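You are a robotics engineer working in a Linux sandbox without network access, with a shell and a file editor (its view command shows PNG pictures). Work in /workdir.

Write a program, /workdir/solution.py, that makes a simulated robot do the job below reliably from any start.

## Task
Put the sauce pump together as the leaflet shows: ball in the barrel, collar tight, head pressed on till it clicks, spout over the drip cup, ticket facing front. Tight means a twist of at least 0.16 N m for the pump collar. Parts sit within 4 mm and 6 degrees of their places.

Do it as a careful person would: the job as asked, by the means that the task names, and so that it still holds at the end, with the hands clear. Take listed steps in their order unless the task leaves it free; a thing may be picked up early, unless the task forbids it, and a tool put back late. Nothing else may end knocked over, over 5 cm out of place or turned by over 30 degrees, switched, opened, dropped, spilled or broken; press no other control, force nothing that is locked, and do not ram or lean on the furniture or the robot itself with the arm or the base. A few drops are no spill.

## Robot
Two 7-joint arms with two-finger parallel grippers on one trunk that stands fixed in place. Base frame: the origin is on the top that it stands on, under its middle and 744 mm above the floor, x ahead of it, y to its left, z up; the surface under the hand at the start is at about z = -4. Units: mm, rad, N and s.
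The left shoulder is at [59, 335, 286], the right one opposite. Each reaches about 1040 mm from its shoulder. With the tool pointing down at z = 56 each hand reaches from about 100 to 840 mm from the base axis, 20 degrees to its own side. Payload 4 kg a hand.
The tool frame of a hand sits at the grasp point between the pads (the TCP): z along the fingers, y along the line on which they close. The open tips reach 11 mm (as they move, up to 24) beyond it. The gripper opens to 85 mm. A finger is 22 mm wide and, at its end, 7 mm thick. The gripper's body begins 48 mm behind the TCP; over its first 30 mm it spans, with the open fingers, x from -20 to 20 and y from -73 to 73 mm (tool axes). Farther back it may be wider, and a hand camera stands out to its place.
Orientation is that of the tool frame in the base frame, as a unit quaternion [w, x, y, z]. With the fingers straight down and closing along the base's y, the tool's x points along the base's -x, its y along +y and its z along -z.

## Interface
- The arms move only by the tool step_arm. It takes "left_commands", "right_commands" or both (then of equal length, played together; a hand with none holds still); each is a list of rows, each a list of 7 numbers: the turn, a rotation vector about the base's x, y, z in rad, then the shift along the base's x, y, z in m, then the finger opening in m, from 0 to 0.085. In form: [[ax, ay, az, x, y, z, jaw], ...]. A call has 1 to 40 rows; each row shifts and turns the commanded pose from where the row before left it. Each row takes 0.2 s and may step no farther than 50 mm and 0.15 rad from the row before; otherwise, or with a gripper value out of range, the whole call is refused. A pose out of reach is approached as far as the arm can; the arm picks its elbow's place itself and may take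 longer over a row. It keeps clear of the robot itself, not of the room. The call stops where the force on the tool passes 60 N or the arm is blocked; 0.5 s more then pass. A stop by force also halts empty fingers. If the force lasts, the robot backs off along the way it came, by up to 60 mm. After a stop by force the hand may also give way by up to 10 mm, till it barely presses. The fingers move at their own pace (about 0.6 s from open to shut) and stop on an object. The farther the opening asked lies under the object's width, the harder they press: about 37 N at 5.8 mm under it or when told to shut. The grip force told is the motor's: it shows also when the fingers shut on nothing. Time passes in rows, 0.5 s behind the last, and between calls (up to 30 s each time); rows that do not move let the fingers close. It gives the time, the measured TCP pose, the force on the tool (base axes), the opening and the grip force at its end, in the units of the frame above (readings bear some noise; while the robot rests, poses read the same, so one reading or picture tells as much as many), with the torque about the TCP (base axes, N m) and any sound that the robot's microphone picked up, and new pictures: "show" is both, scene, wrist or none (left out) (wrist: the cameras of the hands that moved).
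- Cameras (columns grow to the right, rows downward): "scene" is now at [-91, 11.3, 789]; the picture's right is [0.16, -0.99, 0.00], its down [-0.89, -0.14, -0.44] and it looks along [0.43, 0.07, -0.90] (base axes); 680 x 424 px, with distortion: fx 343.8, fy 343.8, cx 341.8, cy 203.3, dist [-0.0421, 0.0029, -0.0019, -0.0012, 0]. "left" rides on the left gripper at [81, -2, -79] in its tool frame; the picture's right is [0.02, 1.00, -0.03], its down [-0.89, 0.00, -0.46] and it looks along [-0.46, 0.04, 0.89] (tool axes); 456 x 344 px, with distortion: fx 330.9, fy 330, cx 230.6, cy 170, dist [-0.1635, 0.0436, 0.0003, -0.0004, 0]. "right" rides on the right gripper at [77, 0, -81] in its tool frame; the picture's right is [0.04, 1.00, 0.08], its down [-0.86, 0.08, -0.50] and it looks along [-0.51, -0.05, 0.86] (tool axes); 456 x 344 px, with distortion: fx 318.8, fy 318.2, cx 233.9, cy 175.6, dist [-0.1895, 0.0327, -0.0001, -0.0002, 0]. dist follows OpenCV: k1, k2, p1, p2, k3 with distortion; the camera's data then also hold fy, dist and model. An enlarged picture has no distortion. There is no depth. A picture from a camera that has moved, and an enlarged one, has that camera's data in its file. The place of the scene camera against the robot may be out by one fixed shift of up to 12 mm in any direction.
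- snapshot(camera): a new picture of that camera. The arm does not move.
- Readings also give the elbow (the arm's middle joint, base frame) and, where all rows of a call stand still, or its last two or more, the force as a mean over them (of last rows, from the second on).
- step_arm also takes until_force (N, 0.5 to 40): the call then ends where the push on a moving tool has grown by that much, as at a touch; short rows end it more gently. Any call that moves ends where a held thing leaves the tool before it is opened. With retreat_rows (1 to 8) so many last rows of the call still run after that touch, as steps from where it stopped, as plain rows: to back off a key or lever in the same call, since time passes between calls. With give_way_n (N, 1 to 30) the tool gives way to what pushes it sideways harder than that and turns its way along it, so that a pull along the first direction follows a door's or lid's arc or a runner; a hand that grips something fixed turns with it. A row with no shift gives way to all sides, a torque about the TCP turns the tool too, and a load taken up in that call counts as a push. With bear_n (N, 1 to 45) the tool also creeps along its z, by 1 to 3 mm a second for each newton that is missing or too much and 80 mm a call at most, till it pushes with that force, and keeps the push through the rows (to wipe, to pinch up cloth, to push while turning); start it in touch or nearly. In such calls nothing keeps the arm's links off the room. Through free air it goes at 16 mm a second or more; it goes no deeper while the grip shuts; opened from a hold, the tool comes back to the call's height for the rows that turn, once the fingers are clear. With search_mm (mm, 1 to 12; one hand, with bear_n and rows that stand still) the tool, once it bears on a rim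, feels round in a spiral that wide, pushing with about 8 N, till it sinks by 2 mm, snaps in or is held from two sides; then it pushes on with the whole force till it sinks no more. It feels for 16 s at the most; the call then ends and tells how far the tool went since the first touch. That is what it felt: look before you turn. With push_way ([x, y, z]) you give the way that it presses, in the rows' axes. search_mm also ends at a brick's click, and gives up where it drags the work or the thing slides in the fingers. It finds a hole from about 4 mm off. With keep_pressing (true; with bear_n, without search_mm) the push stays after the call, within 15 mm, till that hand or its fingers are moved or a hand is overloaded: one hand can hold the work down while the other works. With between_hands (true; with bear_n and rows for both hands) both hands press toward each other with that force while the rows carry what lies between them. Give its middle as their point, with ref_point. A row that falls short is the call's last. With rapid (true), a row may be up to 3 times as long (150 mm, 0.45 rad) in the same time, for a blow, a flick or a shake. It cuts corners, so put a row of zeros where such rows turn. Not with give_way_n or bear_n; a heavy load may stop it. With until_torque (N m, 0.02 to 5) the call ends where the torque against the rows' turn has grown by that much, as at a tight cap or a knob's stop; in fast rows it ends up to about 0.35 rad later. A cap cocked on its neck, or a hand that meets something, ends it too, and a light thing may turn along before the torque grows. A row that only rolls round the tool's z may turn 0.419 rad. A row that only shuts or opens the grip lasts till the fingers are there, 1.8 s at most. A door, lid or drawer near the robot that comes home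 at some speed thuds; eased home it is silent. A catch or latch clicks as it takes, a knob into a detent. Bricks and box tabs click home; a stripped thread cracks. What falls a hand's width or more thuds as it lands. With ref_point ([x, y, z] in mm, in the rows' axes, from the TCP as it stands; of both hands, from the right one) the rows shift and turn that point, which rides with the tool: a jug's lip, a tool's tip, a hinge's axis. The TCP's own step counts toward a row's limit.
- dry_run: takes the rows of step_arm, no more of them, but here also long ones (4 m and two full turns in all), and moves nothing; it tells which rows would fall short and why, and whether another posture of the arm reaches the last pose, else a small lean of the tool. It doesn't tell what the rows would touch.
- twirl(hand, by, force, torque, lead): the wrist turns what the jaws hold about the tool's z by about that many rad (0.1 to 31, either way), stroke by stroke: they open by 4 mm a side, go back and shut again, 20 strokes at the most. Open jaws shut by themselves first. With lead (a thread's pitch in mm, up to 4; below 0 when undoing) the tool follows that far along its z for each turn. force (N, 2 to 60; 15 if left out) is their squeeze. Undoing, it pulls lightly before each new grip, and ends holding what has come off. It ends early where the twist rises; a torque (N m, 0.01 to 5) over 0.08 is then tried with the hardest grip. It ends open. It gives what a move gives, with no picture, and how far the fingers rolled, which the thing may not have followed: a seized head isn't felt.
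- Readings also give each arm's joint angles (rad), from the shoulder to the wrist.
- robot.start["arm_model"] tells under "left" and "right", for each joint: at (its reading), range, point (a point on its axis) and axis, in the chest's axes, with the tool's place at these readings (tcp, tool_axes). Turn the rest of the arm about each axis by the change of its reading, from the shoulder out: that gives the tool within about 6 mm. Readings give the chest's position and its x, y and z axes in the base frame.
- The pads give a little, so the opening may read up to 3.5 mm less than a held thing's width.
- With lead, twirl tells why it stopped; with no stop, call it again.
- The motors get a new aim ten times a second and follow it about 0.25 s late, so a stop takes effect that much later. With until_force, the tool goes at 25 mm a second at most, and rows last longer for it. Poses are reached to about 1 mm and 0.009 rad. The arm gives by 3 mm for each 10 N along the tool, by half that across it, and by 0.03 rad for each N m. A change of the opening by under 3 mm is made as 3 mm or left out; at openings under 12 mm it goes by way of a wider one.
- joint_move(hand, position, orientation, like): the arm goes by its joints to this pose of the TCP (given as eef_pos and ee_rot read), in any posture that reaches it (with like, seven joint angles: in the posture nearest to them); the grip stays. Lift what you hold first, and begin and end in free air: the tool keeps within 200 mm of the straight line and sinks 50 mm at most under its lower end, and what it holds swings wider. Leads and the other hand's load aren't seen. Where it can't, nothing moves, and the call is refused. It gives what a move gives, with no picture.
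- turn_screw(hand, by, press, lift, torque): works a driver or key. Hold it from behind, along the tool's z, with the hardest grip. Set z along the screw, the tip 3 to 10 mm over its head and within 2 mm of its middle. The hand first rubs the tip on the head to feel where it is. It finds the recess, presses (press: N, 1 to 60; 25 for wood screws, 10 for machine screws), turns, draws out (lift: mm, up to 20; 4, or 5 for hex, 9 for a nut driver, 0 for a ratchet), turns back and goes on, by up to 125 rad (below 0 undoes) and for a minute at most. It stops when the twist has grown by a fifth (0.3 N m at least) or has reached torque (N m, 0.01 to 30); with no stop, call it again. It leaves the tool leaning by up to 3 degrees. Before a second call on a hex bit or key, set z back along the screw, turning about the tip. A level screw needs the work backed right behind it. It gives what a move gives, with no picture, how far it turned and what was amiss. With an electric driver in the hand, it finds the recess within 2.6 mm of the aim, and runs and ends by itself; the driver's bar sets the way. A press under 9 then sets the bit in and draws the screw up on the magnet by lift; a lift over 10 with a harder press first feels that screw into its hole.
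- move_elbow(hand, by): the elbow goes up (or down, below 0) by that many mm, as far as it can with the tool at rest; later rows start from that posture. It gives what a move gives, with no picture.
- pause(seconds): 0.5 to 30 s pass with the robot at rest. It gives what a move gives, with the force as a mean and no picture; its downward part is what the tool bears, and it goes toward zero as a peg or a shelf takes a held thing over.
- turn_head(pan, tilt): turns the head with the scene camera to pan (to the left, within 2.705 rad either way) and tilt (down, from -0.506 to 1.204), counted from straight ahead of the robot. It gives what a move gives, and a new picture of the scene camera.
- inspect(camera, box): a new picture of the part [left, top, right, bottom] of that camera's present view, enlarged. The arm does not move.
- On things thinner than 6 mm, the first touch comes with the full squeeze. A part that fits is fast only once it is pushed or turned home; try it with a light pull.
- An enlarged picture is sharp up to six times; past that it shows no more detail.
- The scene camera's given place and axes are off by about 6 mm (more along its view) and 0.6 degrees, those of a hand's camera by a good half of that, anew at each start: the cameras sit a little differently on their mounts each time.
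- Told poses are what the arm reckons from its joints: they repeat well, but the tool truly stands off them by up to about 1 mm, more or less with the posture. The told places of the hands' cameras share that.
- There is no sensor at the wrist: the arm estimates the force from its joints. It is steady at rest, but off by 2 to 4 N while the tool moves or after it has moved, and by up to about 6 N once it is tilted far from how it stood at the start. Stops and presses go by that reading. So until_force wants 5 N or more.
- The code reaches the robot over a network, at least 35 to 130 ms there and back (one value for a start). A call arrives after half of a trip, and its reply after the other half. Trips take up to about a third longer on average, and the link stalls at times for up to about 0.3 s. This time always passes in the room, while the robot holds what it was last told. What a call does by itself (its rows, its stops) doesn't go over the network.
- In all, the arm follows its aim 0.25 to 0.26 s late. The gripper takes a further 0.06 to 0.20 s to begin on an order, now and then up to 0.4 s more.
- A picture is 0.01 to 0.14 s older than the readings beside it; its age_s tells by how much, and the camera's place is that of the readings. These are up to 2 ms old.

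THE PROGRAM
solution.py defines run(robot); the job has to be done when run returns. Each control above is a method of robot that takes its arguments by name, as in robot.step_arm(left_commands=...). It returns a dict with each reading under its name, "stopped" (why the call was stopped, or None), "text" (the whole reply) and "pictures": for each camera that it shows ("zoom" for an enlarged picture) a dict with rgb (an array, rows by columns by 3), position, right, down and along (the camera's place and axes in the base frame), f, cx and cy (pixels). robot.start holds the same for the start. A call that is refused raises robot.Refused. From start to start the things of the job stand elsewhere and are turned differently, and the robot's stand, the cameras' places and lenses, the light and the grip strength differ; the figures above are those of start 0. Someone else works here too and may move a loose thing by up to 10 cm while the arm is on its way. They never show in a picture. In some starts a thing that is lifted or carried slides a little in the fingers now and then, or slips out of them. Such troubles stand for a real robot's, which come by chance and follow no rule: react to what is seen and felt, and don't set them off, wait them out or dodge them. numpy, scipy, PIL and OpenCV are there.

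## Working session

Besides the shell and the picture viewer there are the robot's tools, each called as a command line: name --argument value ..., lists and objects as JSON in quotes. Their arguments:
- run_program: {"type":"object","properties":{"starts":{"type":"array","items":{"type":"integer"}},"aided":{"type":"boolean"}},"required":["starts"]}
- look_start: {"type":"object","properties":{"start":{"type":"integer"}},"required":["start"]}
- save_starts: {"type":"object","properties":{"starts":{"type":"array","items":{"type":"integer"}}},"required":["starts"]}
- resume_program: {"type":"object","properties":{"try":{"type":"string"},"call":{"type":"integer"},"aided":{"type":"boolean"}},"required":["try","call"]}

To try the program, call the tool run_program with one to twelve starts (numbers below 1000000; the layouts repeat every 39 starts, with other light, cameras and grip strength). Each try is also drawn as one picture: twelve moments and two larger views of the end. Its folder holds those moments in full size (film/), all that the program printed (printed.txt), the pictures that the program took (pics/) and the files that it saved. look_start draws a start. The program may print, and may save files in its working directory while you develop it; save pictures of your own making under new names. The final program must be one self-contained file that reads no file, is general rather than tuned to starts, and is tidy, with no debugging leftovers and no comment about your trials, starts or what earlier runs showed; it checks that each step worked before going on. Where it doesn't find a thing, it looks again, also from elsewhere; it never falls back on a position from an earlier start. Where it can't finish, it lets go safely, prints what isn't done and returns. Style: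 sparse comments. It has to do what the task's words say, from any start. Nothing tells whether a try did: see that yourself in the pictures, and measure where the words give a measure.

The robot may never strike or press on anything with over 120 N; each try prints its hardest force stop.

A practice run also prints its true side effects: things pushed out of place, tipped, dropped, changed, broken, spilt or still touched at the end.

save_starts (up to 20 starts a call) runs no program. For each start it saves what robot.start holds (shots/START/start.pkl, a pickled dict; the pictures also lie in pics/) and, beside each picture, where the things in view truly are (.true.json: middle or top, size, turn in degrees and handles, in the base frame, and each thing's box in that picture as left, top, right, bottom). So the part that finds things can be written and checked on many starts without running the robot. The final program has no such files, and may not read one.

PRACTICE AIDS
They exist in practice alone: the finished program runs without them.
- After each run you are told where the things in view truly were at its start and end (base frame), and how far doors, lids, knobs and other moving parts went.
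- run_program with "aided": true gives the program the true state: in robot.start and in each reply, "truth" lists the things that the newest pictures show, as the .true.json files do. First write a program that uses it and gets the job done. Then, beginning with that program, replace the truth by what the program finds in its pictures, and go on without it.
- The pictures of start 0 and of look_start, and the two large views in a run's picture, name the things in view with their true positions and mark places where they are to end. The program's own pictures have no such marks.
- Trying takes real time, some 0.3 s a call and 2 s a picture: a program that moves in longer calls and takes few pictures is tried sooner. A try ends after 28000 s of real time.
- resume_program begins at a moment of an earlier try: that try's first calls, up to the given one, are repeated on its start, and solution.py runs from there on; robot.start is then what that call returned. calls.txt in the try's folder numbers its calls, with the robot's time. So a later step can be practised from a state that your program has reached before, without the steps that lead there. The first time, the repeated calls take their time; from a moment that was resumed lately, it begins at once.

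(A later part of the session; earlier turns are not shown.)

```bash
cd /workdir && cat src/50* src/55*
```

```text
# ---------------------------------------------------------------- the robot

class Trouble(Exception):
    """A step did not go as planned."""


class Arm:
    def __init__(self, rig, side):
        self.rig, self.side, self.sign = rig, side, 1 if side == "left" else -1
        self.lens = Lens(side, rig.readings["pictures"][side])
        self.mount = inverse(self.at) @ told_pose(self.lens.data)
        self.shoulder = np.array([60.0, 330.0 * self.sign, 286.0])
        self.aim, self.samples, self.jaw, self.load = self.at, 1, 85.0, None

    def reading(self, name):
        return np.array(self.rig.readings[f"{self.side}_{name}"])

    @property
    def at(self):
        rotation = Rotation.from_quat(np.roll(self.reading("ee_rot"), -1))
        return pose(self.reading("eef_pos"), rotation.as_matrix())

    @property
    def opening(self):
        return float(self.reading("opening"))

    @property
    def is_gripping(self):
        return self.opening > self.jaw + 1.2

    @property
    def held(self):
        return self.load.moved(self.at @ self.load.at)

    def bodies(self):
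        wrist, elbow = self.shoulder + self.wrist(self.at), self.reading("elbow")
        links = Body(self.side + " arm", [rod(self.shoulder, elbow, 54), rod(elbow, wrist, 48)])
        return [hand_model(self.side + " hand", self.opening).moved(self.at), links] + ([self.held] if self.load else [])

    def wrist(self, T):
        return T[:3, 3] - WRIST_TO_TCP * T[:3, 2] - self.shoulder

    def posture(self, T):
        """The wrist's azimuth, radius and height, the hand's roll from outward, and its tilt."""
        wrist, tilt = self.wrist(T), swing(-EZ, T[:3, 2])
        roll = wrap(heading(turn(-tilt) @ T[:3, 0]) - heading(wrist))
        return np.array([heading(wrist), norm(wrist[:2]), wrist[2], roll, *tilt[:2]])

    def pose_of(self, posture):
        azimuth, radius, height, roll, *tilt = posture
        R = turn([*tilt, 0]) @ turn(EZ * (azimuth + roll)) @ DOWN
        return pose(self.shoulder + radius * level(azimuth) + height * EZ + WRIST_TO_TCP * R[:, 2], R)

    def present_posture(self):
        posture, roll = self.posture(self.aim), -self.sign * self.reading("joint angles")[6]
        posture[3] = roll + wrap(posture[3] - roll)
        return posture

    def within_reach(self, T):
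        """The nearest pose at the same height that the wrist can take."""
        wrist = self.wrist(T)
        limits = np.sqrt(np.maximum(np.square(REACH) - wrist[2] ** 2, 200 ** 2))
        return shifted(T, level(heading(wrist)) * (np.clip(norm(wrist[:2]), *limits) - norm(wrist[:2])))

    def bend(self, T):
        """The angle between forearm and tool, with the elbow up."""
        wrist = self.wrist(T)
        span = norm(wrist)
        pitch = np.arcsin(wrist[2] / span) - np.arccos((FOREARM ** 2 + span ** 2 - UPPER_ARM ** 2) / (2 * FOREARM * span))
        return np.arccos((np.cos(pitch) * level(heading(wrist)) + np.sin(pitch) * EZ) @ T[:3, 2])

    def reaches(self, T):
        wrist = self.wrist(T)
        return REACH[0] < norm(wrist) < REACH[1] and norm(wrist[:2]) > 200 and 0.15 < self.bend(T) < 1.97

    def gaze(self, target, distance, roll, slant):
        """The tool pose that aims the camera at a point, rolled from outward and slanted from straight down."""
        R = turn(EZ * (heading(target - self.shoulder) + roll)) @ turn(EY * slant) @ DOWN
        R = R @ turn(swing(self.mount[:3, 2], EZ))
        camera = pose(R=R) @ self.mount @ self.lens.fix
        return pose(target - camera[:3, 3] - distance * camera[:3, 2], R)

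    def rows(self, poses, stride, twist=0.14):
        rows = []
        for a, b in zip([self.aim] + list(poses), poses):
            rotation, shift = rotvec_of(b[:3, :3] @ a[:3, :3].T), b[:3, 3] - a[:3, 3]
            count = int(max(norm(shift) / stride, norm(rotation) / twist)) + 1
            rows += [np.r_[rotation / count, shift / count / 1000, self.jaw / 1000].tolist()] * count
        return rows

    def can_follow(self, poses):
        rows = self.rows(poses, 1e3, 1.5)
        return "every row is in reach" in self.rig.call("dry_run", **{self.side + "_commands": rows})["text"]

    def follow(self, poses, stride=48.0, rest=0, **options):
        """Moves through the poses and keeps track of the commanded pose."""
        rows = self.rows(poses, stride) + [[0.0] * 6 + [self.jaw / 1000]] * rest
        start, goal = self.aim, poses[-1] if len(poses) else self.aim
        for first in range(0, len(rows), 40):
            reply = self.rig.call("step_arm", **{self.side + "_commands": rows[first:first + 40]}, **options)
            if reply["stopped"]:
                break
        miss = self.at[:3, 3] - goal[:3, 3]
        if "row's line" in (reply["stopped"] or ""):
            way = unit(goal[:3, 3] - start[:3, 3])
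            self.aim = shifted(goal, way * (miss @ way))
        elif reply["stopped"] or "bear_n" in options or not is_near(self.at, goal, 1.8, 0.02):
            self.aim, self.samples = self.at, 1
        elif len(poses) and not options:
            self.samples = min(self.samples + 1, 8)
            self.aim = shifted(goal, miss / self.samples)
        else:
            self.aim = goal
        return reply

    def move(self, poses, stride=48.0):
        """Moves through free air."""
        if not poses:
            return
        stopped = self.follow(poses, stride, rest=1)["stopped"]
        if stopped or not is_near(self.at, poses[-1], 10, 0.06):
            raise Trouble(f"the {self.side} hand did not arrive ({stopped or 'out of reach'})")
        if not is_near(self.aim, poses[-1], 1.8, 0.02):
            self.follow(poses[-1:], stride, rest=1)

    def set_jaw(self, jaw):
        self.jaw = float(jaw)
        self.follow([], rest=2)

    def lower(self, goal, force):
        """Goes to the goal or to a touch, and returns how far it stayed above the goal."""
        self.follow([goal], stride=5, until_force=force)
        return self.at[2, 3] - goal[2, 3]


class Rig:
    """The robot with its latest readings, arms and cameras."""

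    def __init__(self, robot):
        self.robot, self.readings = robot, dict(robot.start)
        self.arms = [Arm(self, "left"), Arm(self, "right")]
        self.scene = Lens("scene", robot.start["pictures"]["scene"])
        self.lenses = [self.scene] + [arm.lens for arm in self.arms]
        self.head = told_pose(self.scene.data)
        self.fixtures = [MAST] + [Body(arm.side + " base", ARM_BASE, on(*arm.shoulder[:2])) for arm in self.arms]

    def call(self, name, **arguments):
        try:
            reply = getattr(self.robot, name)(**arguments)
        except self.robot.Refused as refusal:
            raise Trouble(f"{name} was refused: {refusal}") from refusal
        self.readings.update(reply)
        return reply

    def bodies(self, besides=None):
        return self.fixtures + [body for arm in self.arms if arm is not besides for body in arm.bodies()]

    def turn_head(self, pan, tilt):
        self.head = told_pose(self.call("turn_head", pan=pan, tilt=tilt)["pictures"]["scene"])

    def viewpoint(self, lens):
        told = [arm.at @ arm.mount for arm in self.arms if arm.lens is lens] or [self.head]
        return told[0] @ lens.fix

    def enlarge(self, lens, low, high):
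        box = np.r_[np.maximum(low, 0), np.minimum(high, lens.size)].tolist()
        return self.call("inspect", camera=lens.name, box=box)["pictures"]["zoom"]

    def close_up(self, lens, points, border):
        """A picture of some points with a border in mm, enlarged no more than is sharp."""
        at = self.viewpoint(lens)
        pixels, border = lens.pixels(at, points), border * lens.data["f"] / norm(points.mean(0) - at[:3, 3])
        half = lens.size * np.clip(np.max((np.ptp(pixels, axis=0) + 2 * border) / lens.size), 1 / 6, 1) / 2
        middle = np.clip((pixels.min(0) + pixels.max(0)) / 2, half, lens.size - half)
        return self.enlarge(lens, middle - half, middle + half)

    def mosaic(self, lens, low, high, columns, rows):
        """One picture of a box, put together from enlarged tiles."""
        size = (high - low) / (columns, rows)
        tiles = [self.enlarge(lens, low + size * cell - 2, low + size * cell + size + 2)
                 for cell in itertools.product(range(columns), range(rows))]
        return stitched(self.enlarge(lens, low, high), tiles)


# ---------------------------------------------------------------- travel

def straight(a, b, step=30.0):
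    count = int(norm(b[:3, 3] - a[:3, 3]) / step + 0.99)
    return [shifted(a, (b[:3, 3] - a[:3, 3]) * k / count) for k in range(1, count + 1)]


class Mover:
    """Takes the hands from place to place without touching anything."""

    ROOM = 22.0

    def __init__(self, rig, world):
        self.rig, self.world = rig, world
        self.busy, self.failures = None, []

    def obstacles(self, arm, *ignored):
        return np.vstack([body.cloud for body in self.rig.bodies(arm) + self.world.without(*ignored)])

    def arc(self, arm, a, b):
        """Poses from a to b that swing round the shoulder and keep the wrist off its stop."""
        first, last, roll = arm.posture(a), arm.posture(b), arm.present_posture()[3]
        first[3] = roll + wrap(first[3] - roll)
        change = last - first
        turning = np.hypot(change[0] + change[3], norm(change[4:]))
        count = int(max(turning / 0.13, norm(b[:3, 3] - a[:3, 3]) / 38)) + 1
        poses = [arm.pose_of(first + change * k / count) for k in range(1, count + 1)]
        for T, z in zip(poses, np.linspace(a[2, 3], b[2, 3], count + 1)[1:]):
            T[2, 3] = z
        return [arm.within_reach(T) for T in poses]

    def routes(self, arm, goal, jaw):
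        """Ways to the goal as (up, across and down), the low and roomy ones first."""
        points, start = self.obstacles(arm), arm.aim

        def room(poses, opening, least=-np.inf):
            result = self.ROOM
            for T, rider in itertools.product(poses, [hand_model("hand", opening)] + ([arm.load] if arm.load else [])):
                body = rider.moved(T @ rider.at)
                result = min(result, body.clearance(points), body.foot - self.world.table)
                if result < least:
                    break
            return result

        def leg(end, height, opening):
            least = min(room([end], opening) - 1.5, 12)
            for way in (EZ, end[:3, 2] / end[2, 2]):
                poses = [arm.within_reach(T) for T in straight(end, shifted(end, way * (height - end[2, 3])))]
                if room(poses, opening, least) >= least:
                    return [end] + poses

        narrow = []
        for height in max(start[2, 3], goal[2, 3]) + np.array([0, 15, 40, 70, 110, 150, 200, 260, 330]):
            up, down = leg(start, height, arm.opening), leg(goal, height, jaw)
            if up and down:
                across = self.arc(arm, up[-1], down[-1])
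                width, route = room(up[-1:] + across, max(arm.opening, jaw), 5), (up[1:], across + down[-2::-1])
                if width >= self.ROOM:
                    yield route
                elif width >= 5:
                    narrow.append((width, route))
        yield from (route for _, route in sorted(narrow, key=lambda entry: -entry[0]))

    def travel(self, arm, goal, jaw=None):
        """Takes a hand to a pose. A new opening is set on the way, where there is room for it."""
        jaw = arm.jaw if jaw is None else jaw
        if is_near(arm.aim, goal, 3, 0.03) and jaw == arm.jaw:
            return
        for up, onward in itertools.islice(self.routes(arm, goal, jaw), 4):
            route = up + onward
            if arm.can_follow(route[::-len(route) // 20][::-1]):
                if jaw != arm.jaw:
                    arm.move(up)
                    arm.set_jaw(jaw)
                    route = onward
                return arm.move(route)
        raise Trouble(f"there is no clear way for the {arm.side} hand")

    def park(self, arm):
        """Puts a hand aside, from where its camera watches the stand."""
        place = np.array([230.0, 600 * arm.sign, 350])
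        out = heading(place - (self.world["stand"].origin if "stand" in self.world.bodies else (350, 0, 0)))
        self.travel(arm, pose(place, turn(level(out + PI / 2) * 0.5) @ turn(EZ * out) @ DOWN), 85.0)

    def park_all(self, besides=None):
        for arm in sorted(self.rig.arms, key=lambda arm: -abs(arm.aim[1, 3])):
            if arm is not besides:
                self.park(arm)

    def bring(self, arm, goal, jaw=None):
        """Travels with the other hand out of the way. A goal that can't be reached is avoided from then on."""
        self.park_all(besides=arm)
        self.busy = arm
        try:
            self.travel(arm, goal, jaw)
        except Trouble:
            self.failures.append((arm, goal))
            raise

    def effort(self, arm, T):
        """How awkward a pose is for an arm."""
        roll, stretch = abs(arm.posture(T)[3]), norm(arm.wrist(T))
        if roll > 2.7 or T[2, 2] > -0.5 or not (arm.reaches(T) and arm.reaches(shifted(T, 50 * EZ))):
            return np.inf
        cost = 6 * ramp(roll, 1.5, 2.7) ** 2 + 3 * ramp(stretch, 640, 720) ** 2 + 3 * ramp(stretch, 330, 256) ** 2
        cost += sum(10 * ramp(np.abs(T - F)[:3, :3].max(), 0.9, 0) for other, F in self.failures
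                    if other is arm and norm((T - F)[:2, 3]) < 50)
        return cost + 0.1 * roll + 0.2 * np.abs(T - arm.aim)[:3, :3].max() + 0.001 * norm((T - arm.aim)[:3, 3])

    def crowding(self, T, jaw, ignored):
        """How near a hand at a pose comes to other things, and how much they block its camera."""
        hand, bodies = hand_model("hand", jaw).moved(T), self.world.without(*ignored)
        points = np.vstack([body.cloud for body in bodies])
        room = hand.clearance(points[points[:, 2] > hand.foot - 0.3])
        room = min([room] + [hand.clearance(body.cloud) - 10 for body in self.rig.fixtures])
        if room < 1.5 or hand.foot < self.world.table + 1:
            return np.inf
        tips = hand.point(circle(8) * 10 + EZ * fingertip(jaw))
        hidden = ~in_sight(tips, hand.point((80, 0, -80)) + 30 * EZ, bodies, 15)
        return 14 * ramp(room, 16, 1.5) ** 2 + 3 * hidden.mean()

    def best_pose(self, options, jaw, ignored=(), limit=np.inf):
        """The cheapest of some (arm, tool pose) pairs, as (cost, arm, pose)."""
        best = limit, None, None
        for effort, arm, T in sorted(((self.effort(*option), *option) for option in options), key=lambda entry: entry[0]):
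            if effort >= best[0]:
                break
            cost = effort + self.crowding(T, jaw, ignored)
            if cost < best[0]:
                best = cost, arm, T
        return best

    def visit(self, options, jaw, ignored=(), lift=0.0):
        """Brings a hand over the best of some (arm, tool pose) pairs, and returns that pair."""
        for _ in range(4):
            _, arm, T = self.best_pose(options, jaw, ignored)
            if arm is None:
                break
            try:
                self.bring(arm, shifted(T, lift * EZ), jaw)
                return arm, T
            except Trouble:
                options = [option for option in options if option[1] is not T]
        raise Trouble("neither hand can get there")
```

```bash
cd /workdir && cat src/60* src/70*
```

```text
# ---------------------------------------------------------------- looking

def print_to_front(pictures, ticket):
    """Turns the ticket's frame so that its print faces along minus x."""
    vote = 0.0
    for picture in pictures:
        facing = unit(picture.eye - ticket.middle) @ ticket.at[:3, 0]
        face = ticket.point([(2 * np.sign(facing), y, z) for y in range(-20, 21, 2) for z in range(16, 39, 2)])
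        pixels = picture.project(face)
        seen = picture.inside(pixels) & in_sight(face, picture.eye, picture.others(ticket))
        if abs(facing) > 0.15 and seen.mean() > 0.3:
            light = sample(picture.image, pixels[seen])[:, 1]
            ink = np.mean(light < 0.7 * np.percentile(light, 85))
            log('ink',picture.lens.name,round(facing,2),round(seen.mean(),2),round(ink,2))
            vote += facing * seen.mean() * (ramp(ink, 0.03, 0.15) - 0.5)
    return ticket.moved(ticket.at @ upright(0, PI)) if vote > 0 else ticket


class Sight:
    """Finds and measures things with all three cameras."""

    SURE, LIKELY = 0.5, 0.3

    def __init__(self, rig, world, mover):
        self.rig, self.world, self.mover = rig, world, mover
        self.overview = None

    def survey(self):
        self.mover.park_all()
        lens = self.rig.scene
        corners = lens.pixels(self.rig.head, np.array([(x, y, z) for x, z in ((-90, 0), (780, 280)) for y in both(680)]))
        data = self.rig.mosaic(lens, np.maximum(corners.min(0), 0), np.minimum(corners.max(0), lens.size), 3, 4)
        self.overview = Picture(data, lens, self.rig.bodies())
        return self.overview

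    def view(self, bodies, arm=None, border=10.0, lenses=None):
        """Close-ups of some bodies from each camera that sees them. The given arm's camera is trusted most."""
        names, robot = [body.name for body in bodies], self.rig.bodies()
        screens = [body for body in robot + self.world.without() if body.name not in names]
        points, pictures = np.vstack([thinned(body.cloud, 200) for body in bodies]), []
        for lens in lenses or self.rig.lenses:
            at = self.rig.viewpoint(lens)
            seen = points[lens.covers(at, points) & in_sight(points, at[:3, 3], screens)]
            if len(seen) > 0.08 * len(points):
                picture = Picture(self.rig.close_up(lens, seen, border), lens, robot, names, seen.mean(0))
                picture.screens = screens + bodies
                if arm and lens is arm.lens:
                    picture.slack = 0.2
                pictures.append(picture)
        return pictures

    def agreement(self, pictures, body):
        """How well the pictures show a body where it is thought to be, from 0 to 1."""
        weights = [picture.share_seen(body) ** 2 * min(picture.density(body.middle), 4) for picture in pictures]
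        scores = [picture.score(body, 0.5, True) for picture in pictures]
        return np.dot(weights, scores) / max(sum(weights), 1e-6)

    def measure(self, body, arm=None, span=5.0):
        """The body's pose as the cameras see it now, how well they agree, and how many good views there were."""
        pictures = self.view([body], arm, span + 6)
        if not pictures:
            return body, 0.0, 0
        if body.name == "spring":
            best = max(pictures, key=lambda picture: picture.share_seen(body) * picture.density(body.middle))
            phases = [body.moved(body.at @ upright(0, k * PI / 3)) for k in range(6)]
            body = max(phases, key=lambda phase: best.best_shift(phase, span, 0.4)[1])
        gap, twist = self.world.gap_under(body), (0, 0, 0) if body.name == "ball" else (0.02, 0.02, 0.15)
        if abs(gap) < 2.4:
            body = body.moved(shifted(body.at, -gap * EZ))
        estimate = Estimate(body, (span, span, 0.3 if abs(gap) < 2.4 else 2), twist, 0.01, pose(pictures[0].focus))
        body = fit(pictures, [estimate], span)[0].resized(self.world.scale, pictures[0].focus)
        if body.name == "ticket":
            body = print_to_front(pictures, body)
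        return body, self.agreement(pictures, body), sum(picture.share_seen(body) > 0.4 for picture in pictures)

    def measure_held(self, arm, parent):
        """Measures how a part sits in the fingers, together with the thing that is to take it."""
        frame = arm.at @ on(0, 0, fingertip(arm.opening) - 8)
        twist = (0, 0, 0) if arm.load.name == "ball" else (0.01, 0.06, 0.02)
        estimates = [Estimate(arm.held, (4, 0.4, 4), twist, 0.002, frame)]
        if parent:
            body = self.world[parent]
            estimates.append(Estimate(body, (1, 1, 0.5), (0.003, 0.003, 0.01), 0.001, pose(body.middle)))
        pictures = self.view([estimate.body for estimate in estimates], arm)
        held, *others = fit(pictures, estimates, 5.0)
        if self.agreement(pictures, held) < self.LIKELY:
            raise Trouble(f"the {held.name} is not seen in the fingers")
        arm.load = held.moved(inverse(arm.at) @ held.at)
        for body in others:
            self.world.put(body)

    def point_camera(self, target, distance, slant):
        rolls = np.linspace(-2.4, 2.4, 9)
        options = [(arm, arm.gaze(target, distance, roll, slant)) for arm in self.rig.arms for roll in rolls]
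        return self.mover.visit(options, 85.0)[0]

    def look_down_on(self, body):
        return self.measure(body, self.point_camera(body.middle, 290, 0.0))

    def refresh(self, name):
        """Measures a thing again, and searches for it if it is not where it was."""
        if name in self.world.bodies:
            body, score, views = self.measure(self.world[name], self.mover.busy)
            if score < self.LIKELY or not views:
                body, score, views = self.look_down_on(self.world[name])
            if score >= self.LIKELY:
                self.world.put(body)
                return body
        if self.find([name]):
            raise Trouble(f"the {name} is nowhere to be seen")
        return self.world[name]

    def check(self, names):
        """Makes sure that things still lie where they lay, as far as a camera sees them."""
        moved = []
        for body in [self.world[name] for name in names if name in self.world.bodies]:
            scores = []
            for lens in self.rig.lenses:
                if not scores or max(scores) < self.LIKELY:
                    scores += [picture.best_shift(body, 3, 0.5, True)[1] for picture in self.view([body], lenses=[lens])
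                               if picture.share_seen(body) > 0.7]
            if scores and max(scores) < self.LIKELY:
                moved.append(body.name)
        for name in moved:
            self.refresh(name)

    def calibrate(self):
        """Corrects all cameras by the finger pads and by the stand seen from several sides."""
        self.rig.turn_head(0.0, 1.02)
        self.world.map_table(self.survey())
        score, stand = (self.world.matches(self.overview, "stand", 0 * EZ, 0) + [(0, None)])[0]
        if score < self.LIKELY:
            raise Trouble("the stand is not in sight")
        self.world.put(stand)
        self.world.find_obstacles(self.overview)
        pictures, pads = self.view([stand], border=30), []
        for arm in self.rig.arms:
            hand = pad_model(arm.side + " hand", arm.opening, arm.at)
            pads.append(Estimate(hand, 0.1, 0.001, 0))
            for side in (1, -1):
                pad = hand.point([(x, side * y, z) for x in both(11) for y in (42, 50) for z in (-26, 11)])
                pictures.append(Picture(self.rig.close_up(arm.lens, pad, 9), arm.lens, [hand], [hand.name], pad.mean(0)))
                pictures[-1].slack = 0.05
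            for distance, roll, slant in ((330, 1.6, 0.5), (480, 0.0, 0.15), (330, -1.6, 0.5)):
                with suppress(Trouble):
                    self.mover.travel(arm, arm.within_reach(arm.gaze(stand.middle, distance, roll * arm.sign, slant)))
                    pictures += self.view([stand], arm, 30, [arm.lens])
            self.mover.park(arm)
        for span, width in ((24, 3.0), (3, 1.0)):
            estimate = Estimate(stand, 20, (0.002, 0.002, 0.1), 0.03)
            stand = fit(pictures, [estimate] + pads, span, width, lenses=self.rig.lenses)[0]
        if self.agreement([p for p in pictures if p.shows(stand)], stand) < self.LIKELY:
            raise Trouble("the cameras do not agree on the stand")
        self.world.put(stand.moved(upright(stand.origin, stand.yaw)))
        self.world.table, self.world.scale = stand.origin[2], stand.scale
        self.world.map_table(self.overview)
        self.world.find_obstacles(self.overview)

    def search_pictures(self):
        """The scene camera's overview, then views from the hands into the well and all over the table."""
        yield self.survey()
        well = self.world["stand"].origin
        places = [well] + [np.array([x, y * side, 0]) for x, y in ((160, 480), (400, 330), (130, 130)) for side in (1, -1)]
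        for place in places:
            with suppress(Trouble):
                lens = self.point_camera(place, 430, 0.1 if place is well else 0.35).lens
                yield Picture(self.rig.mosaic(lens, np.zeros(2), 1.0 * lens.size, 2, 2), lens, self.rig.bodies())

    def recognise(self, picture, name):
        """Looks for a thing in a picture, upright first, and checks the likely places from all sides."""
        best, best_score = None, self.LIKELY
        for lying in [0 * EZ] + LOOKS[name].lying:
            matches = self.world.matches(picture, name, lying)
            for score, guess in matches[:3]:
                if score > max(0.17, 0.55 * matches[0][0]):
                    body, score, views = self.measure(guess)
                    if views < 2 and score > best_score:
                        body, score, views = self.look_down_on(body)
                    if score > best_score and body.foot > self.world.table - 4:
                        best, best_score = body, score
            if best_score > self.SURE:
                break
        if best:
            self.world.put(best)

    def find(self, names):
        """Searches for things anew and returns the names of those that it did not find."""
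        for name in names:
            self.world.bodies.pop(name, None)
        for picture in self.search_pictures():
            for name in names:
                self.recognise(picture, name)
            names = [name for name in names if name not in self.world.bodies]
            if not names:
                break
        return names


# ---------------------------------------------------------------- choosing a hand and a grip

# Where a part is held: the point between the pads, the closing direction, the width there,
# and how far down the part the fingertips go. Later entries are for tight places.
Hold = namedtuple("Hold", "point across width floor")
HOLDS = {
    "pot": [Hold((0, 48.4, 92), EY, 3, 80)],
    "lid": [Hold((0, 0, 20), EY, 39.9, 11)],
    "barrel": [Hold((0, 0, 124), EY, 30, 118)],
    "ball": [Hold((0, 0, 6.65), EY, 13.3, 3)],
    "spring": [Hold((0, 0, 30), EY, 20.8, 22)],
    "plunger": [Hold((0, 0, 46), EY, 11.5, 32), Hold((0, 0, 53), EY, 11.5, 46)],
    "collar": [Hold((0, 0, 24), EY, 50.4, 17), Hold((0, 0, 28), EY, 50.4, 24)],
    "head": [Hold((0, 0, 17), EY, 32.5, 8)],
    "cup": [Hold((0, 0, 22), EY, 51.5, 11)],
    "ticket": [Hold((0, 0, 37), EX, 3.6, 28)],
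}
PAD = 11.0
TILTS = np.radians([0, 12, -12, 24, -24, 36, -36, 47, -47])

Grip = namedtuple("Grip", "cost tool width jaw")
Plan = namedtuple("Plan", "cost arm grip pick")


def is_upright(body):
    return body.axis[2] > 0.9


def symmetry_of(name):
    return 1 if name == "ticket" else LOOKS[name].symmetry


def spins(at, symmetry):
    count = symmetry or 24
    return [at @ upright(0, 2 * PI * k / count) for k in range(count)]


def nearest_spin(at, like, symmetry):
    """A pose turned about its own axis, within a symmetry, to come nearest to another."""
    R = at[:3, :3].T @ like[:3, :3]
    angle = np.arctan2(R[1, 0] - R[0, 1], R[0, 0] + R[1, 1])
    return at @ upright(0, angle - wrap(angle, 2 * PI / symmetry) if symmetry else angle)


def pad_spot(depth, tilt, jaw):
    """The point between the pads that lies depth above their lowest corner and well inside them."""
    cos, sin = np.cos(tilt), max(abs(np.sin(tilt)), 1e-6)
    inset = min(PAD, depth * max(1 / (cos + sin), 0.35 / sin))
    return np.array([np.sign(tilt) * (inset - PAD), 0, fingertip(jaw) - (depth - inset * sin) / cos])


def grips_on(body):
    """The ways to hold a body as it lies, with the tool's pose in the body's frame, plainest first."""
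    grips = []
    for rank, hold in enumerate(HOLDS[body.name]):
        point, width = np.multiply(hold.point, body.scale), hold.width * body.scale
        down, depth = -EZ, point[2] - hold.floor * body.scale
        if not is_upright(body):
            down, depth = -body.at[2, :3], min(body.point(hold.point)[2] - body.foot - 2, 12)
        if abs(down @ hold.across) > 0.3:
            continue
        for side, tilt, gap, aside in itertools.product((1, -1), TILTS, (7, 3), (0, -5, 5)):
            y, spot = side * hold.across, pad_spot(depth, tilt, width) + aside * EX
            z = turn(y * tilt) @ unit(down - y * (down @ y))
            R = np.column_stack([np.cross(y, z), y, z])
            cost = 4 * rank + 10 * tilt ** 2 + 2 * abs(tilt) + 0.5 * (7 - gap) + abs(aside)
            if not aside or abs(spot[0]) <= 6:
                grips.append(Grip(cost, pose(point - R @ spot, R), width, max(width + 2 * gap, 12.5)))
    return sorted(grips, key=lambda grip: grip.cost)


def plan_transfer(mover, body, seats):
    """The best way to take a body from where it lies to the first of the seats that it can be brought to."""
    best, picks = Plan(np.inf, None, None, None), {}
    stances = spins(body.at, symmetry_of(body.name) if abs(body.axis[2]) > 0.9 else 1)
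    choices = list(itertools.product(grips_on(body), mover.rig.arms))
    for seat in seats:
        for index, (grip, arm) in enumerate(choices):
            budget = best.cost - grip.cost
            if budget <= 0:
                break
            if index not in picks:
                picks[index] = mover.best_pose([(arm, at @ grip.tool) for at in stances], grip.jaw, [body.name], budget)
            first, _, pick = picks[index]
            if pick is not None:
                options = seat.options(arm, grip.tool, grip.width)
                second, _, place = mover.best_pose(options, grip.jaw, [body.name], budget - first)
                if place is not None:
                    best = Plan(grip.cost + first + second, arm, grip, pick)
        if best.arm:
            return best
    raise Trouble(f"there is no way to grip the {body.name}")
```

```bash
cd /workdir && cat src/80* hooks.py o.sh build.py ed.py mv.py
```

```text
# ---------------------------------------------------------------- the job

# The leaflet's steps: the part, the thing that takes it and its place there; the heights over that place
# at which it is lined up and at which it first comes to rest; and the push in N that it is set in with.
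Step = namedtuple("Step", "part parent place hovers rests push")
STEPS = [
    Step("pot", "stand", (0, 0, 5.3), [90], 0, 6),
    Step("lid", "pot", (0, 0, 95.2), [25], 0, 6),
    Step("barrel", "lid", (0, 0, -85.5), [128, 72], 0, 6),
    Step("ball", "barrel", (0, 0, 60), [84], 0, 6),
    Step("spring", "barrel", (0, 0, 75), [66], 0, 6),
    Step("plunger", "barrel", (0, 0, 109.5), [32], 12, 16),
    Step("collar", "lid", (0, 0, 17.2), [86], 8, 6),
    Step("head", "plunger", (0, 0, 58.2), [20], 8, 6),
    Step("cup", "stand", (-95, 0, 5.3), [18], 0, 6),
    Step("ticket", "stand", (-48.6, -100, 7), [24], 0, 6),
]
PARTS = [step.part for step in STEPS]
TOUCH = 6.0


class Seat:
    """The pose that a part is to take, and the height that the fingers have to stay above."""

    def __init__(self, step, at, symmetry, rim):
        self.step, self.at, self.symmetry, self.rim = step, at, symmetry, rim

    def tool_pose(self, at, tool, jaw):
        T = at @ tool
        return shifted(T, EZ * max(0, self.rim + 1.5 - hand_model("hand", jaw).moved(T).foot))

    def options(self, arm, tool, jaw):
        poses = [at @ tool for at in spins(self.at, self.symmetry)]
        rise = (self.tool_pose(self.at, tool, jaw) - poses[0])[:3, 3]
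        return [(arm, shifted(T, rise)) for T in poses]

    def miss(self, body):
        """How far a body's top is off sideways and upward, and by what angle it is turned."""
        error = inverse(nearest_spin(self.at, body.at, self.symmetry)) @ body.at
        top = EZ * body.height
        offset = apply(error, top) - top
        return norm(offset[:2]), offset[2], norm(rotvec_of(error[:3, :3]))


class Job:
    def __init__(self, robot):
        self.rig, self.world = Rig(robot), World()
        self.mover = Mover(self.rig, self.world)
        self.sight = Sight(self.rig, self.world, self.mover)
        self.done, self.tight = [], False

    def seat(self, step):
        parent, place = self.world[step.parent], np.multiply(step.place, self.world.scale)
        origin, yaw = apply(parent.at, (*place[:2], parent.height)) + EZ * (place[2] - parent.height), parent.yaw
        if step.part == "head":
            yaw = heading(origin - self.seat(STEPS[PARTS.index("cup")]).at[:3, 3])
        rim = parent.top if step.parent == "barrel" else self.world.table
        return Seat(step, upright(origin, yaw), symmetry_of(step.part), rim)

    def free_seats(self, body):
        step = Step(body.name, None, None, [20], 0, TOUCH)
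        spots = self.world.free_spots(self.sight.overview, norm(body.hull[:, :2]).max() + 30, body.name)
        return [Seat(step, pose(spot), 0, self.world.table) for spot in spots]

    def pick(self, name, seats):
        """Takes a part in a grip that suits the first of the seats that it can be brought to."""
        for _ in range(4):
            body = self.world[name]
            plan = plan_transfer(self.mover, body, seats)
            arm, grip = plan.arm, plan.grip
            lift = EZ * (body.top + 20 - hand_model("hand", grip.jaw).moved(plan.pick).foot)
            self.mover.bring(arm, shifted(plan.pick, lift), grip.jaw)
            seen = self.sight.refresh(name)
            target = nearest_spin(seen.at, body.at, symmetry_of(name)) @ inverse(body.at) @ plan.pick
            if is_near(shifted(target, lift), arm.aim, 5, 0.1):
                break
        else:
            raise Trouble(f"the {name} does not stay in one place")
        arm.move([shifted(target, lift)])
        if arm.lower(target, TOUCH + 2) > 2:
            raise Trouble(f"the fingers met something on their way to the {name}")
        arm.set_jaw(max(grip.width - 6, 0))
        if not arm.is_gripping or abs(arm.opening - grip.width) > 4:
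            arm.set_jaw(grip.jaw)
            raise Trouble(f"the fingers missed the {name}")
        arm.load = seen.moved(inverse(target) @ seen.at)
        del self.world.bodies[name]
        arm.move([shifted(target, lift)], stride=12)
        return arm

    def line_up(self, arm, seat, T, height):
        """Holds the part over its seat, measures both, and returns the seat and the tool's pose at it."""
        for attempt in range(5):
            at = nearest_spin(seat.at, T @ arm.load.at, seat.symmetry)
            hover = shifted(at, EZ * height * self.world.scale) @ inverse(arm.load.at)
            settled = attempt and is_near(hover, arm.aim, 2, 0.02)
            if is_near(hover, shifted(arm.aim, EZ * (hover - arm.aim)[2, 3]), 10, 0.2):
                arm.move([hover], stride=15)
            else:
                self.mover.bring(arm, hover)
            if not arm.is_gripping:
                raise Trouble(f"the {arm.load.name} slipped out")
            if settled:
                return seat, seat.tool_pose(at, inverse(arm.load.at), arm.opening)
            self.sight.measure_held(arm, seat.step.parent)
            seat = self.seat(seat.step) if seat.step.parent else seat
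        raise Trouble(f"the {arm.load.name} does not line up")

    def insert(self, arm, seat, T):
        """Lowers the held part into a seat. Returns whether it has yet to fall the rest of the way."""
        step = seat.step
        for attempt in range(3):
            for height in step.hovers[-1:] if attempt else step.hovers:
                seat, T = self.line_up(arm, seat, T, height)
            falls = seat.miss(arm.load.moved(T @ arm.load.at))[1] > 1
            bottom = T if falls else shifted(T, -4 * EZ)
            arm.lower(bottom, TOUCH)
            if attempt and (arm.at - T)[2, 3] > step.rests + 2:
                arm.follow([], rest=2, bear_n=8, search_mm=3, push_way=[0, 0, -1])
                arm.lower(shifted(arm.aim, EZ * (bottom - arm.aim)[2, 3]), TOUCH)
            if (arm.at - T)[2, 3] <= step.rests + 2:
                if step.push > TOUCH:
                    arm.lower(shifted(arm.aim, EZ * (bottom - arm.aim)[2, 3]), step.push)
                return falls
            arm.move([shifted(arm.aim, 8 * EZ)])
        raise Trouble(f"the {step.part} does not go in")

    def deliver(self, arm, seats):
        """Puts the held part into the first of the seats that the hand can bring it to."""
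        for seat, gap in itertools.product(seats, (14, 6)):
            jaw = max(arm.opening + gap, 12.5)
            T = self.mover.best_pose(seat.options(arm, inverse(arm.load.at), arm.opening), jaw)[2]
            if T is not None:
                falls = self.insert(arm, seat, T)
                body = self.let_go(arm, jaw)
                if falls:
                    self.world.put(body.moved(nearest_spin(seat.at, body.at, 0)))
                return
        raise Trouble(f"there is no way to put the {arm.load.name} down")

    def let_go(self, arm, jaw):
        body, arm.load = arm.held, None
        self.world.put(body)
        arm.set_jaw(jaw)
        arm.move([shifted(arm.aim, EZ * max(body.top + 20 - arm.bodies()[0].foot, 20))], stride=15)
        return body

    def from_above(self, point, opening, jaw, ignored, lift):
        """Brings a hand straight over a point. Returns it and the pose that puts its fingertips there."""
        poses = [at @ pose(EZ * fingertip(opening), DOWN) for at in spins(pose(point), 0)]
        return self.mover.visit(list(itertools.product(self.rig.arms, poses)), jaw, ignored, lift)

    def tighten(self):
        collar, hold = self.world["collar"], HOLDS["collar"][0]
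        point = np.r_[self.world["lid"].point((0, 0, 27.8))[:2], collar.point(EZ * hold.floor)[2]]
        width = hold.width * collar.scale
        arm, T = self.from_above(point, width, width + 14, ["collar", "plunger"], 35)
        if arm.lower(T, TOUCH + 2) > 2:
            raise Trouble("the fingers met something on their way to the collar")
        reply = self.rig.call("twirl", hand=arm.side, by=20, force=25, torque=0.4, lead=4)
        arm.aim, arm.samples, arm.jaw = arm.at, 1, min(arm.opening, 85.0)
        arm.move([shifted(arm.aim, 40 * EZ)], stride=15)
        return "rose to the torque" in reply["text"]

    def press(self, name):
        """Presses a part home from the top with shut fingertips."""
        body = self.world[name]
        arm, T = self.from_above(body.origin + body.axis * body.height, 0, 0, [name], 20)
        arm.lower(shifted(T, -3 * EZ), TOUCH)
        for force in (20, 32, 45):
            if arm.follow([], rest=8, bear_n=force).get("heard"):
                break
        arm.move([shifted(T, 25 * EZ)], stride=15)
        arm.set_jaw(60)

    def clear_way(self, step):
        """Puts aside the loose parts that lie where this one has to go."""
        ghost = self.world[step.part].moved(self.seat(step).at)
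        for body in self.world.without(step.part, *self.done):
            if body.name in PARTS and ghost.clearance(body.cloud * (1, 1, 0) + EZ * ghost.foot) < 4 and step.parent == "stand":
                seats = self.free_seats(body)
                self.deliver(self.pick(body.name, seats), seats)

    def advance(self, step):
        """Does the next thing that a step needs. Returns whether it is complete."""
        name = step.part
        body = self.world.bodies.get(name) or self.sight.refresh(name)
        if self.seat(step).miss(body)[0] < 15:
            body = self.sight.refresh(name)
        aside, above, angle = self.seat(step).miss(body)
        log('miss',name,round(aside,1),round(above,1),round(np.degrees(angle),1))
        if name in ("ball", "spring") and aside < 8 and body.top < self.world["barrel"].top - 5:
            return True
        if aside > 4 or angle > 0.08 or above > step.rests + 3:
            self.sight.check([part for part in PARTS if part != name and part not in self.done])
            self.clear_way(step)
            seats = [self.seat(step)] + self.free_seats(body)
            self.deliver(self.pick(name, seats), seats)
        elif name == "collar" and not self.tight:
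            self.tight = self.tighten()
        elif above > 3:
            self.press(name)
        else:
            return True
        return False

    def install(self, step):
        for _ in range(10):
            try:
                if self.advance(step):
                    return
            except Trouble as trouble:
                log('TROUBLE',trouble); raise
        raise Trouble(f"the {step.part} could not be put in its place")

    def prepare(self):
        self.sight.calibrate()
        self.sight.find(["board", "pot", "lid", "barrel", "collar", "head", "cup", "ticket", "plunger", "spring", "ball"])

    def assemble(self):
        for step in STEPS[len(self.done):]:
            self.install(step)
            self.done.append(step.part)
        self.mover.park_all()


def run(robot):
    job = Job(robot)
    job.prepare()
    job.assemble()
import pickle,time,os,traceback
np.set_printoptions(precision=1,suppress=True,linewidth=170)
NM={'square sauce pot':'pot','sauce pot lid':'lid','pump barrel':'barrel','valve ball':'ball','pump spring':'spring','pump plunger':'plunger','drip cup':'cup','oyster sauce ticket':'ticket','pump collar':'collar','pump head':'head','ticket rest':'rest','draining board':'board','leaflet':'leaflet'}
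_H=dict(t0=time.time(),t=0,calls=0,n=0,truth={})
def log(*a): print(f"[{_H['calls']} {_H['t']:.0f}s {time.time()-_H['t0']:.0f}r]",*a,file=open('o.txt','a'))
_call=Rig.call
def _c(self,name,**k):
    r=_call(self,name,**k); _H['calls']+=1; _H['t']=r.get('t',_H['t']); _H['rig']=self
    t=r.get('truth',[]); t=t['things'] if isinstance(t,dict) else t
    for x in t:
        if x['name'] in NM: _H['truth'][NM[x['name']]]=x
    o={a:b for a,b in k.items() if 'commands' not in a}
    if name=='dry_run' and 'every row is in reach' not in r['text']: log('DRY',r['text'][:400].replace('\n',' '))
    if name in('step_arm','twirl') and (r.get('stopped') or r.get('heard') or o):
        s='left' if 'left_commands' in k or k.get('hand')=='left' else 'right'
        log(' ',name,s,o,'pos',r[s+'_eef_pos'],'F',r[s+'_force'],'open',r[s+'_opening'],'stop:',(r.get('stopped') or '')[:70],'heard:',r.get('heard'))
    print(_H['calls'],name,o,r['text'] if name!='inspect' else '',file=open('texts.txt','a'))
    return r
Rig.call=_c
def _overlay(pic,bodies,text=''):
    im=cv2.cvtColor(np.clip(pic.image,0,255).astype(np.uint8),cv2.COLOR_RGB2BGR)
    for b in bodies:
        if pic.shows(b):
            for p in pic.outline(b)[1]: cv2.circle(im,tuple(np.round(p*16).astype(int).tolist()),10,(0,255,0),-1,cv2.LINE_AA,4)
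    k=344/im.shape[0]; im=cv2.resize(im,(int(im.shape[1]*k),344),interpolation=cv2.INTER_AREA); w=im.shape[1]; im=im[:,max(w//2-228,0):w//2+228].copy()
    cv2.putText(im,text,(2,14),0,0.5,(0,0,0),3);cv2.putText(im,text,(2,14),0,0.5,(0,255,255),1)
    return im
def _dump(f,pictures,bodies):
    B=lambda b:(b.name,b.at,b.scale)
    pickle.dump(([dict({k:v for k,v in p.__dict__.items() if k not in('_maps','rules','robot')},image=cv2.imencode('.png',p.image.astype(np.uint8))[1],lens=(p.lens.name,p.lens.fix),screens=[B(b) for b in p.screens]) for p in pictures],[B(b) for b in bodies],{k:v for k,v in _H['rig'].readings.items() if k not in('pictures','arm_model')}),open(f,'wb'))
_fit=fit
def fit(pictures,estimates,*a,**k):
    if k.get('lenses') and not os.path.exists('cal.pkl'): _dump('cal.pkl',pictures,[e.body for e in estimates])
    return _fit(pictures,estimates,*a,**k)
_plan=plan_transfer
def plan_transfer(mover,body,seat):
    t=time.time(); p=_plan(mover,body,seat)
    log('plan',body.name,f'{time.time()-t:.1f}r',*((p.arm.side,f'cost {p.cost:.1f} grip {p.grip.cost:.1f} tilt {np.degrees(np.arccos(-p.pick[2,2])):.0f} roll {p.arm.posture(p.pick)[3]:.1f}') if p else ('NONE',)))
    return p
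_agree=Sight.agreement
def _a(self,pictures,body):
    s=_agree(self,pictures,body); _H['n']+=1; t=_H['truth'].get(body.name); os.makedirs('m',exist_ok=True)
    d=[f'{p.lens.name[0]}{p.score(body,0.5,True):.2f}/{p.score(body,0.5):.2f}@{p.share_seen(body):.1f}' for p in pictures]
    c=(body.cloud.min(0)+body.cloud.max(0))/2
    log(f"m{_H['n']} {body.name} {s:.2f}",*d,'at',c,f'tilt {np.degrees(np.arccos(min(body.axis[2],1))):.1f}',*(('err',c-t['centre']) if t else ()))
    if pictures:
        cv2.imwrite(f"m/{_H['n']}.jpg",np.hstack([_overlay(p,[b for b in p.screens if p.subjects and b.name in p.subjects],f"{_H['n']} {body.name} {x}") for p,x in zip(pictures,d)]))
        _dump(f"m/{_H['n']}.pkl",pictures,[body])
    return s
Sight.agreement=_a
import sys,types,glob
def _reg():
    m=types.ModuleType(Job.__module__); m.__dict__.update(Job.prepare.__globals__); sys.modules[Job.__module__]=m
Picture.__getstate__=lambda s:dict({k:v for k,v in s.__dict__.items() if k!='rules'},_maps={},image=cv2.imencode('.png',s.image.astype(np.uint8))[1])
Picture.__setstate__=lambda s,d:s.__dict__.update(d,image=cv2.imdecode(d['image'],1).astype(np.float32))
Rig.__getstate__=lambda s:dict(s.__dict__,robot=None,readings={k:v for k,v in s.readings.items() if k!='pictures'})
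_install=Job.install
def _i(self,step):
    _reg(); log('STEP',step.part); pickle.dump((self,_H['calls']),open(f'state_{step.part}.pkl','wb')); return _install(self,step)
Job.install=_i
_init=Job.__init__; _prepare=Job.prepare
_RESUME=open('/workdir/resume.txt').read().strip() if os.path.exists('/workdir/resume.txt') else ''
def _in(self,robot):
    if _RESUME and robot.start.get('t',1)>0:
        _reg(); j,_H['calls']=pickle.load(open(_RESUME,'rb')); self.__dict__.update(j.__dict__); self.rig.robot=robot; self.resumed=True
    else: _init(self,robot)
Job.__init__=_in
Job.prepare=lambda s:None if hasattr(s,'resumed') else _prepare(s)
#!/bin/bash
# o.sh RUN START [from-pattern]
f=$(ls -d /workdir/runs/$1*_start$2 | tail -1)/o.txt
sed -n "/${3:-.}/,\$p" $f | sed -E 's/ at \[[^]]*\]//; s/\/-?[0-9.]+@/@/g; s/ +/ /g; s/\[ /\[/g; s/heard: None//; s/step_arm //; s/until_force/uf/; s/stop: stopped in row [0-9]+ .[a-z]+ hand.: the force on the tool changed by as m?u?c?h?/TOUCH/' | cut -c1-${W:-170}
import glob,sys
def text(extra=()):
    return ''.join(open(f).read() for f in sorted(glob.glob('/workdir/src/[0-9]*.py')))+''.join('\n'+open(f).read() for f in extra)
if __name__=='__main__':
    open('/workdir/solution.py','w').write(text(sys.argv[1:]))
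import glob
def sub(f,a,b,n=1):
    f=glob.glob(f'/workdir/src/{f}*')[0] if f[0].isdigit() else f
    s=open(f).read(); assert a in s,(f,a[:70]); open(f,'w').write(s.replace(a,b,n))
def cut(f,a,z,b):
    "replace from marker a up to (not including) marker z"
    f=glob.glob(f'/workdir/src/{f}*')[0] if f[0].isdigit() else f
    s=open(f).read(); i=s.index(a); j=s.index(z,i+1) if z else len(s); open(f,'w').write(s[:i]+b+s[j:])
import sys,glob,cv2,numpy as np
# mv.py RUN:START:n,n,.. ...
ims=[];k=0.8
for a in sys.argv[1:]:
    if a.startswith('k='): k=float(a[2:]); continue
    r,s,ns=a.split(':'); d=sorted(glob.glob(f'/workdir/runs/{int(r):03d}*_start{s}'))[-1]
    for n in ns.split(','):
        im=cv2.imread(f'{d}/m/{n}.jpg'); ims.append(cv2.resize(im,None,fx=k,fy=k,interpolation=cv2.INTER_AREA))
W=int(1370*k)*(2 if k<0.7 else 1); rows=[[]]
for im in ims:
    if sum(i.shape[1] for i in rows[-1])+im.shape[1]>W and rows[-1]: rows.append([])
    rows[-1].append(im)
rows=[np.hstack(r) for r in rows]; W=max(r.shape[1] for r in rows)
cv2.imwrite('/workdir/v/a.png',np.vstack([np.pad(r,((0,0),(0,W-r.shape[1]),(0,0))) for r in rows]))
```

```bash
cd /workdir && ./o.sh 024 0 | tail -60; ls runs | tail -8; tail -30 runs/024_start0/texts.txt | cut -c1-300
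```

```text
[265 0s 178r] STEP plunger
[265 0s 178r] miss plunger 403.2 -123.0 0.0
[269 0s 181r] plan plunger 0.3r right cost 2.8 grip 0.9 tilt 12 roll 1.9
[275 239s 187r] m1 plunger 0.64 s0.69@0.7 l0.58@1.0 r0.66@1.0 tilt 0.1 err [-0. 0.1 0.7]
[277 243s 189r] right {'uf': 8.0} pos [394.1, -232.0, 53.5] F [-1.0, 0.1, 0.6] open 24.9 stop: 
[284 251s 199r] m2 plunger 0.53 s0.74@0.2 l0.54@0.6 r0.51@0.9 tilt 0.3 err [-0.3 -0.3 0.9]
[286 255s 202r] right {'uf': 6.0} pos [370.0, 171.0, 189.6] F [-0.7, -0.1, -0.5] open 11.2 TOUCH 
[287 256s 205r] right {'uf': 16} pos [370.0, 171.1, 177.4] F [-0.3, 0.3, 6.6] open 11.2 stop: 
[293 260s 210r] m3 plunger 0.53 s0.51@0.6 l0.47@0.6 r0.57@0.8 tilt 0.1 err [-0.8 -0.1 0.9]
[293 260s 210r] miss plunger 0.9 1.5 0.1
[293 260s 210r] STEP collar
[293 260s 210r] miss collar 278.4 -115.9 0.3
[296 260s 212r] plan collar 0.3r right cost 2.1 grip 0.9 tilt 12 roll 0.1
[302 266s 217r] m4 collar 0.79 s0.31@0.1 l0.75@1.0 r0.82@1.0 tilt 0.8 err [-0.7 0.3 0.8]
[304 270s 220r] right {'uf': 8.0} pos [105.3, 87.1, 36.4] F [0.4, 1.1, -0.3] open 64.0 stop: 
[311 276s 229r] m5 collar 0.71 s0.77@0.4 l0.67@0.9 r0.72@1.0 tilt 0.5 err [-0.8 -0.1 0.2]
[313 282s 236r] right {'uf': 6.0} pos [370.1, 171.9, 160.7] F [-0.3, 1.2, 0.3] open 49.2 TOUCH 
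[318 285s 241r] m6 collar 0.61 s0.80@0.4 l0.61@0.9 r0.59@0.8 tilt 0.2 err [-0.4 0. 0.5]
[318 285s 241r] miss collar 0.7 7.7 0.2
[323 291s 245r] right {'uf': 8.0} pos [370.8, 168.2, 157.7] F [-0.1, -0.5, -0.9] open 63.3 stop: 
[324 351s 340r] twirl right {'hand': 'right', 'by': 20, 'force': 25, 'torque': 0.4, 'lead': 4} pos [368.0, 168.6, 150.6] F [0.1, 0.1, 0.7] open 73.9 stop: the twist at th
[328 353s 343r] m7 collar 0.70 s0.79@0.4 l0.61@0.8 r0.75@0.8 tilt 0.3 err [0. 0.4 0.4]
[328 353s 343r] miss collar 3.4 -0.4 0.3
[328 353s 343r] STEP head
[328 353s 343r] miss head 379.9 -181.4 24.3
[330 353s 344r] plan head 0.0r right cost 1.8 grip 0.0 tilt 0 roll -0.1
[336 359s 350r] m8 head 0.82 s0.83@0.8 l0.73@1.0 r0.89@1.0 tilt 1.0 err [0. 3.9 0.4]
[338 363s 352r] right {'uf': 8.0} pos [321.4, -207.2, 27.4] F [-0.1, 1.2, -1.6] open 46.0 stop: 
[345 370s 362r] m9 head 0.73 s0.77@0.8 l0.67@0.7 r0.76@0.8 tilt 0.5 err [-1. -2.4 0. ]
[349 371s 367r] m10 head 0.75 s0.81@0.8 l0.68@0.7 r0.76@0.8 tilt 0.4 err [-0.5 -4.7 -0.7]
[351 375s 372r] right {'uf': 6.0} pos [370.3, 165.6, 215.4] F [-0.7, -0.8, -0.3] open 31.9 TOUCH 
[356 377s 377r] m11 head 0.81 s0.86@1.0 l0.69@1.0 r0.92@1.0 tilt 1.0 err [-0.5 -4.2 -0.7]
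[356 377s 377r] miss head 0.6 6.3 1.0
[361 383s 382r] right {'uf': 6.0} pos [369.3, 166.3, 233.8] F [-1.4, -0.1, 1.7] open 0.0 TOUCH 
[362 385s 388r] right {'bear_n': 20} pos [370.0, 167.3, 226.2] F [-2.8, -1.0, 17.8] open 0.0 stop: heard: snap
[363 386s 390r] TROUBLE the right hand did not arrive (out of reach)
019_start0
019_start10
019_start6
020_start0
021_start0
022_start0
023_start0
024_start0
right_opening: 0.0
right_grip_force: 29.8
right_joint angles: [1.161, 0.721, 0.319, 1.086, -0.218, 1.354, -0.873]
right_elbow: [176.0, -76.0, 601.1]
right joints allow a turn about the tool's z of: [2.443, -4.363]
chest position: [-0.4, -0.0, 285.9]
chest axes: [[1.0, 0.0, 0.0002], [0.0, 1.0, 0.0001], [-0.0002, -0.0001, 1.0]]
head pan, tilt: [-0.002, 1.019]
heard: snap
363 step_arm {} t: 386.4
left_eef_pos: [230.2, 600.3, 349.7]
left_ee_rot: [0.201, 0.57, 0.783, -0.146]
left_force: [-0.2, 0.0, 1.2]
left_torque: [0.19, -0.09, 0.14]
left_opening: 85.1
left_grip_force: 0.0
left_joint angles: [-0.791, 0.332, 0.691, 1.508, -0.403, 1.845, -0.396]
left_elbow: [154.1, 435.0, 682.0]
right_eef_pos: [369.2, 164.1, 243.8]
right_ee_rot: [0.004, 1.0, 0.001, -0.003]
right_force: [-0.6, 0.3, -0.7]
right_torque: [-0.13, -0.01, -0.25]
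right_opening: 0.0
right_grip_force: 29.6
right_joint angles: [1.154, 0.721, 0.318, 1.026, -0.211, 1.435, -0.878]
right_elbow: [178.1, -76.9, 601.1]
right joints allow a turn about the tool's z of: [2.443, -4.363]
chest position: [-0.3, -0.0, 285.9]
chest axes: [[1.0, 0.0, 0.0], [0.0, 1.0, 0.0], [0.0, 0.0, 1.0]]
head pan, tilt: [-0.002, 1.019]
```

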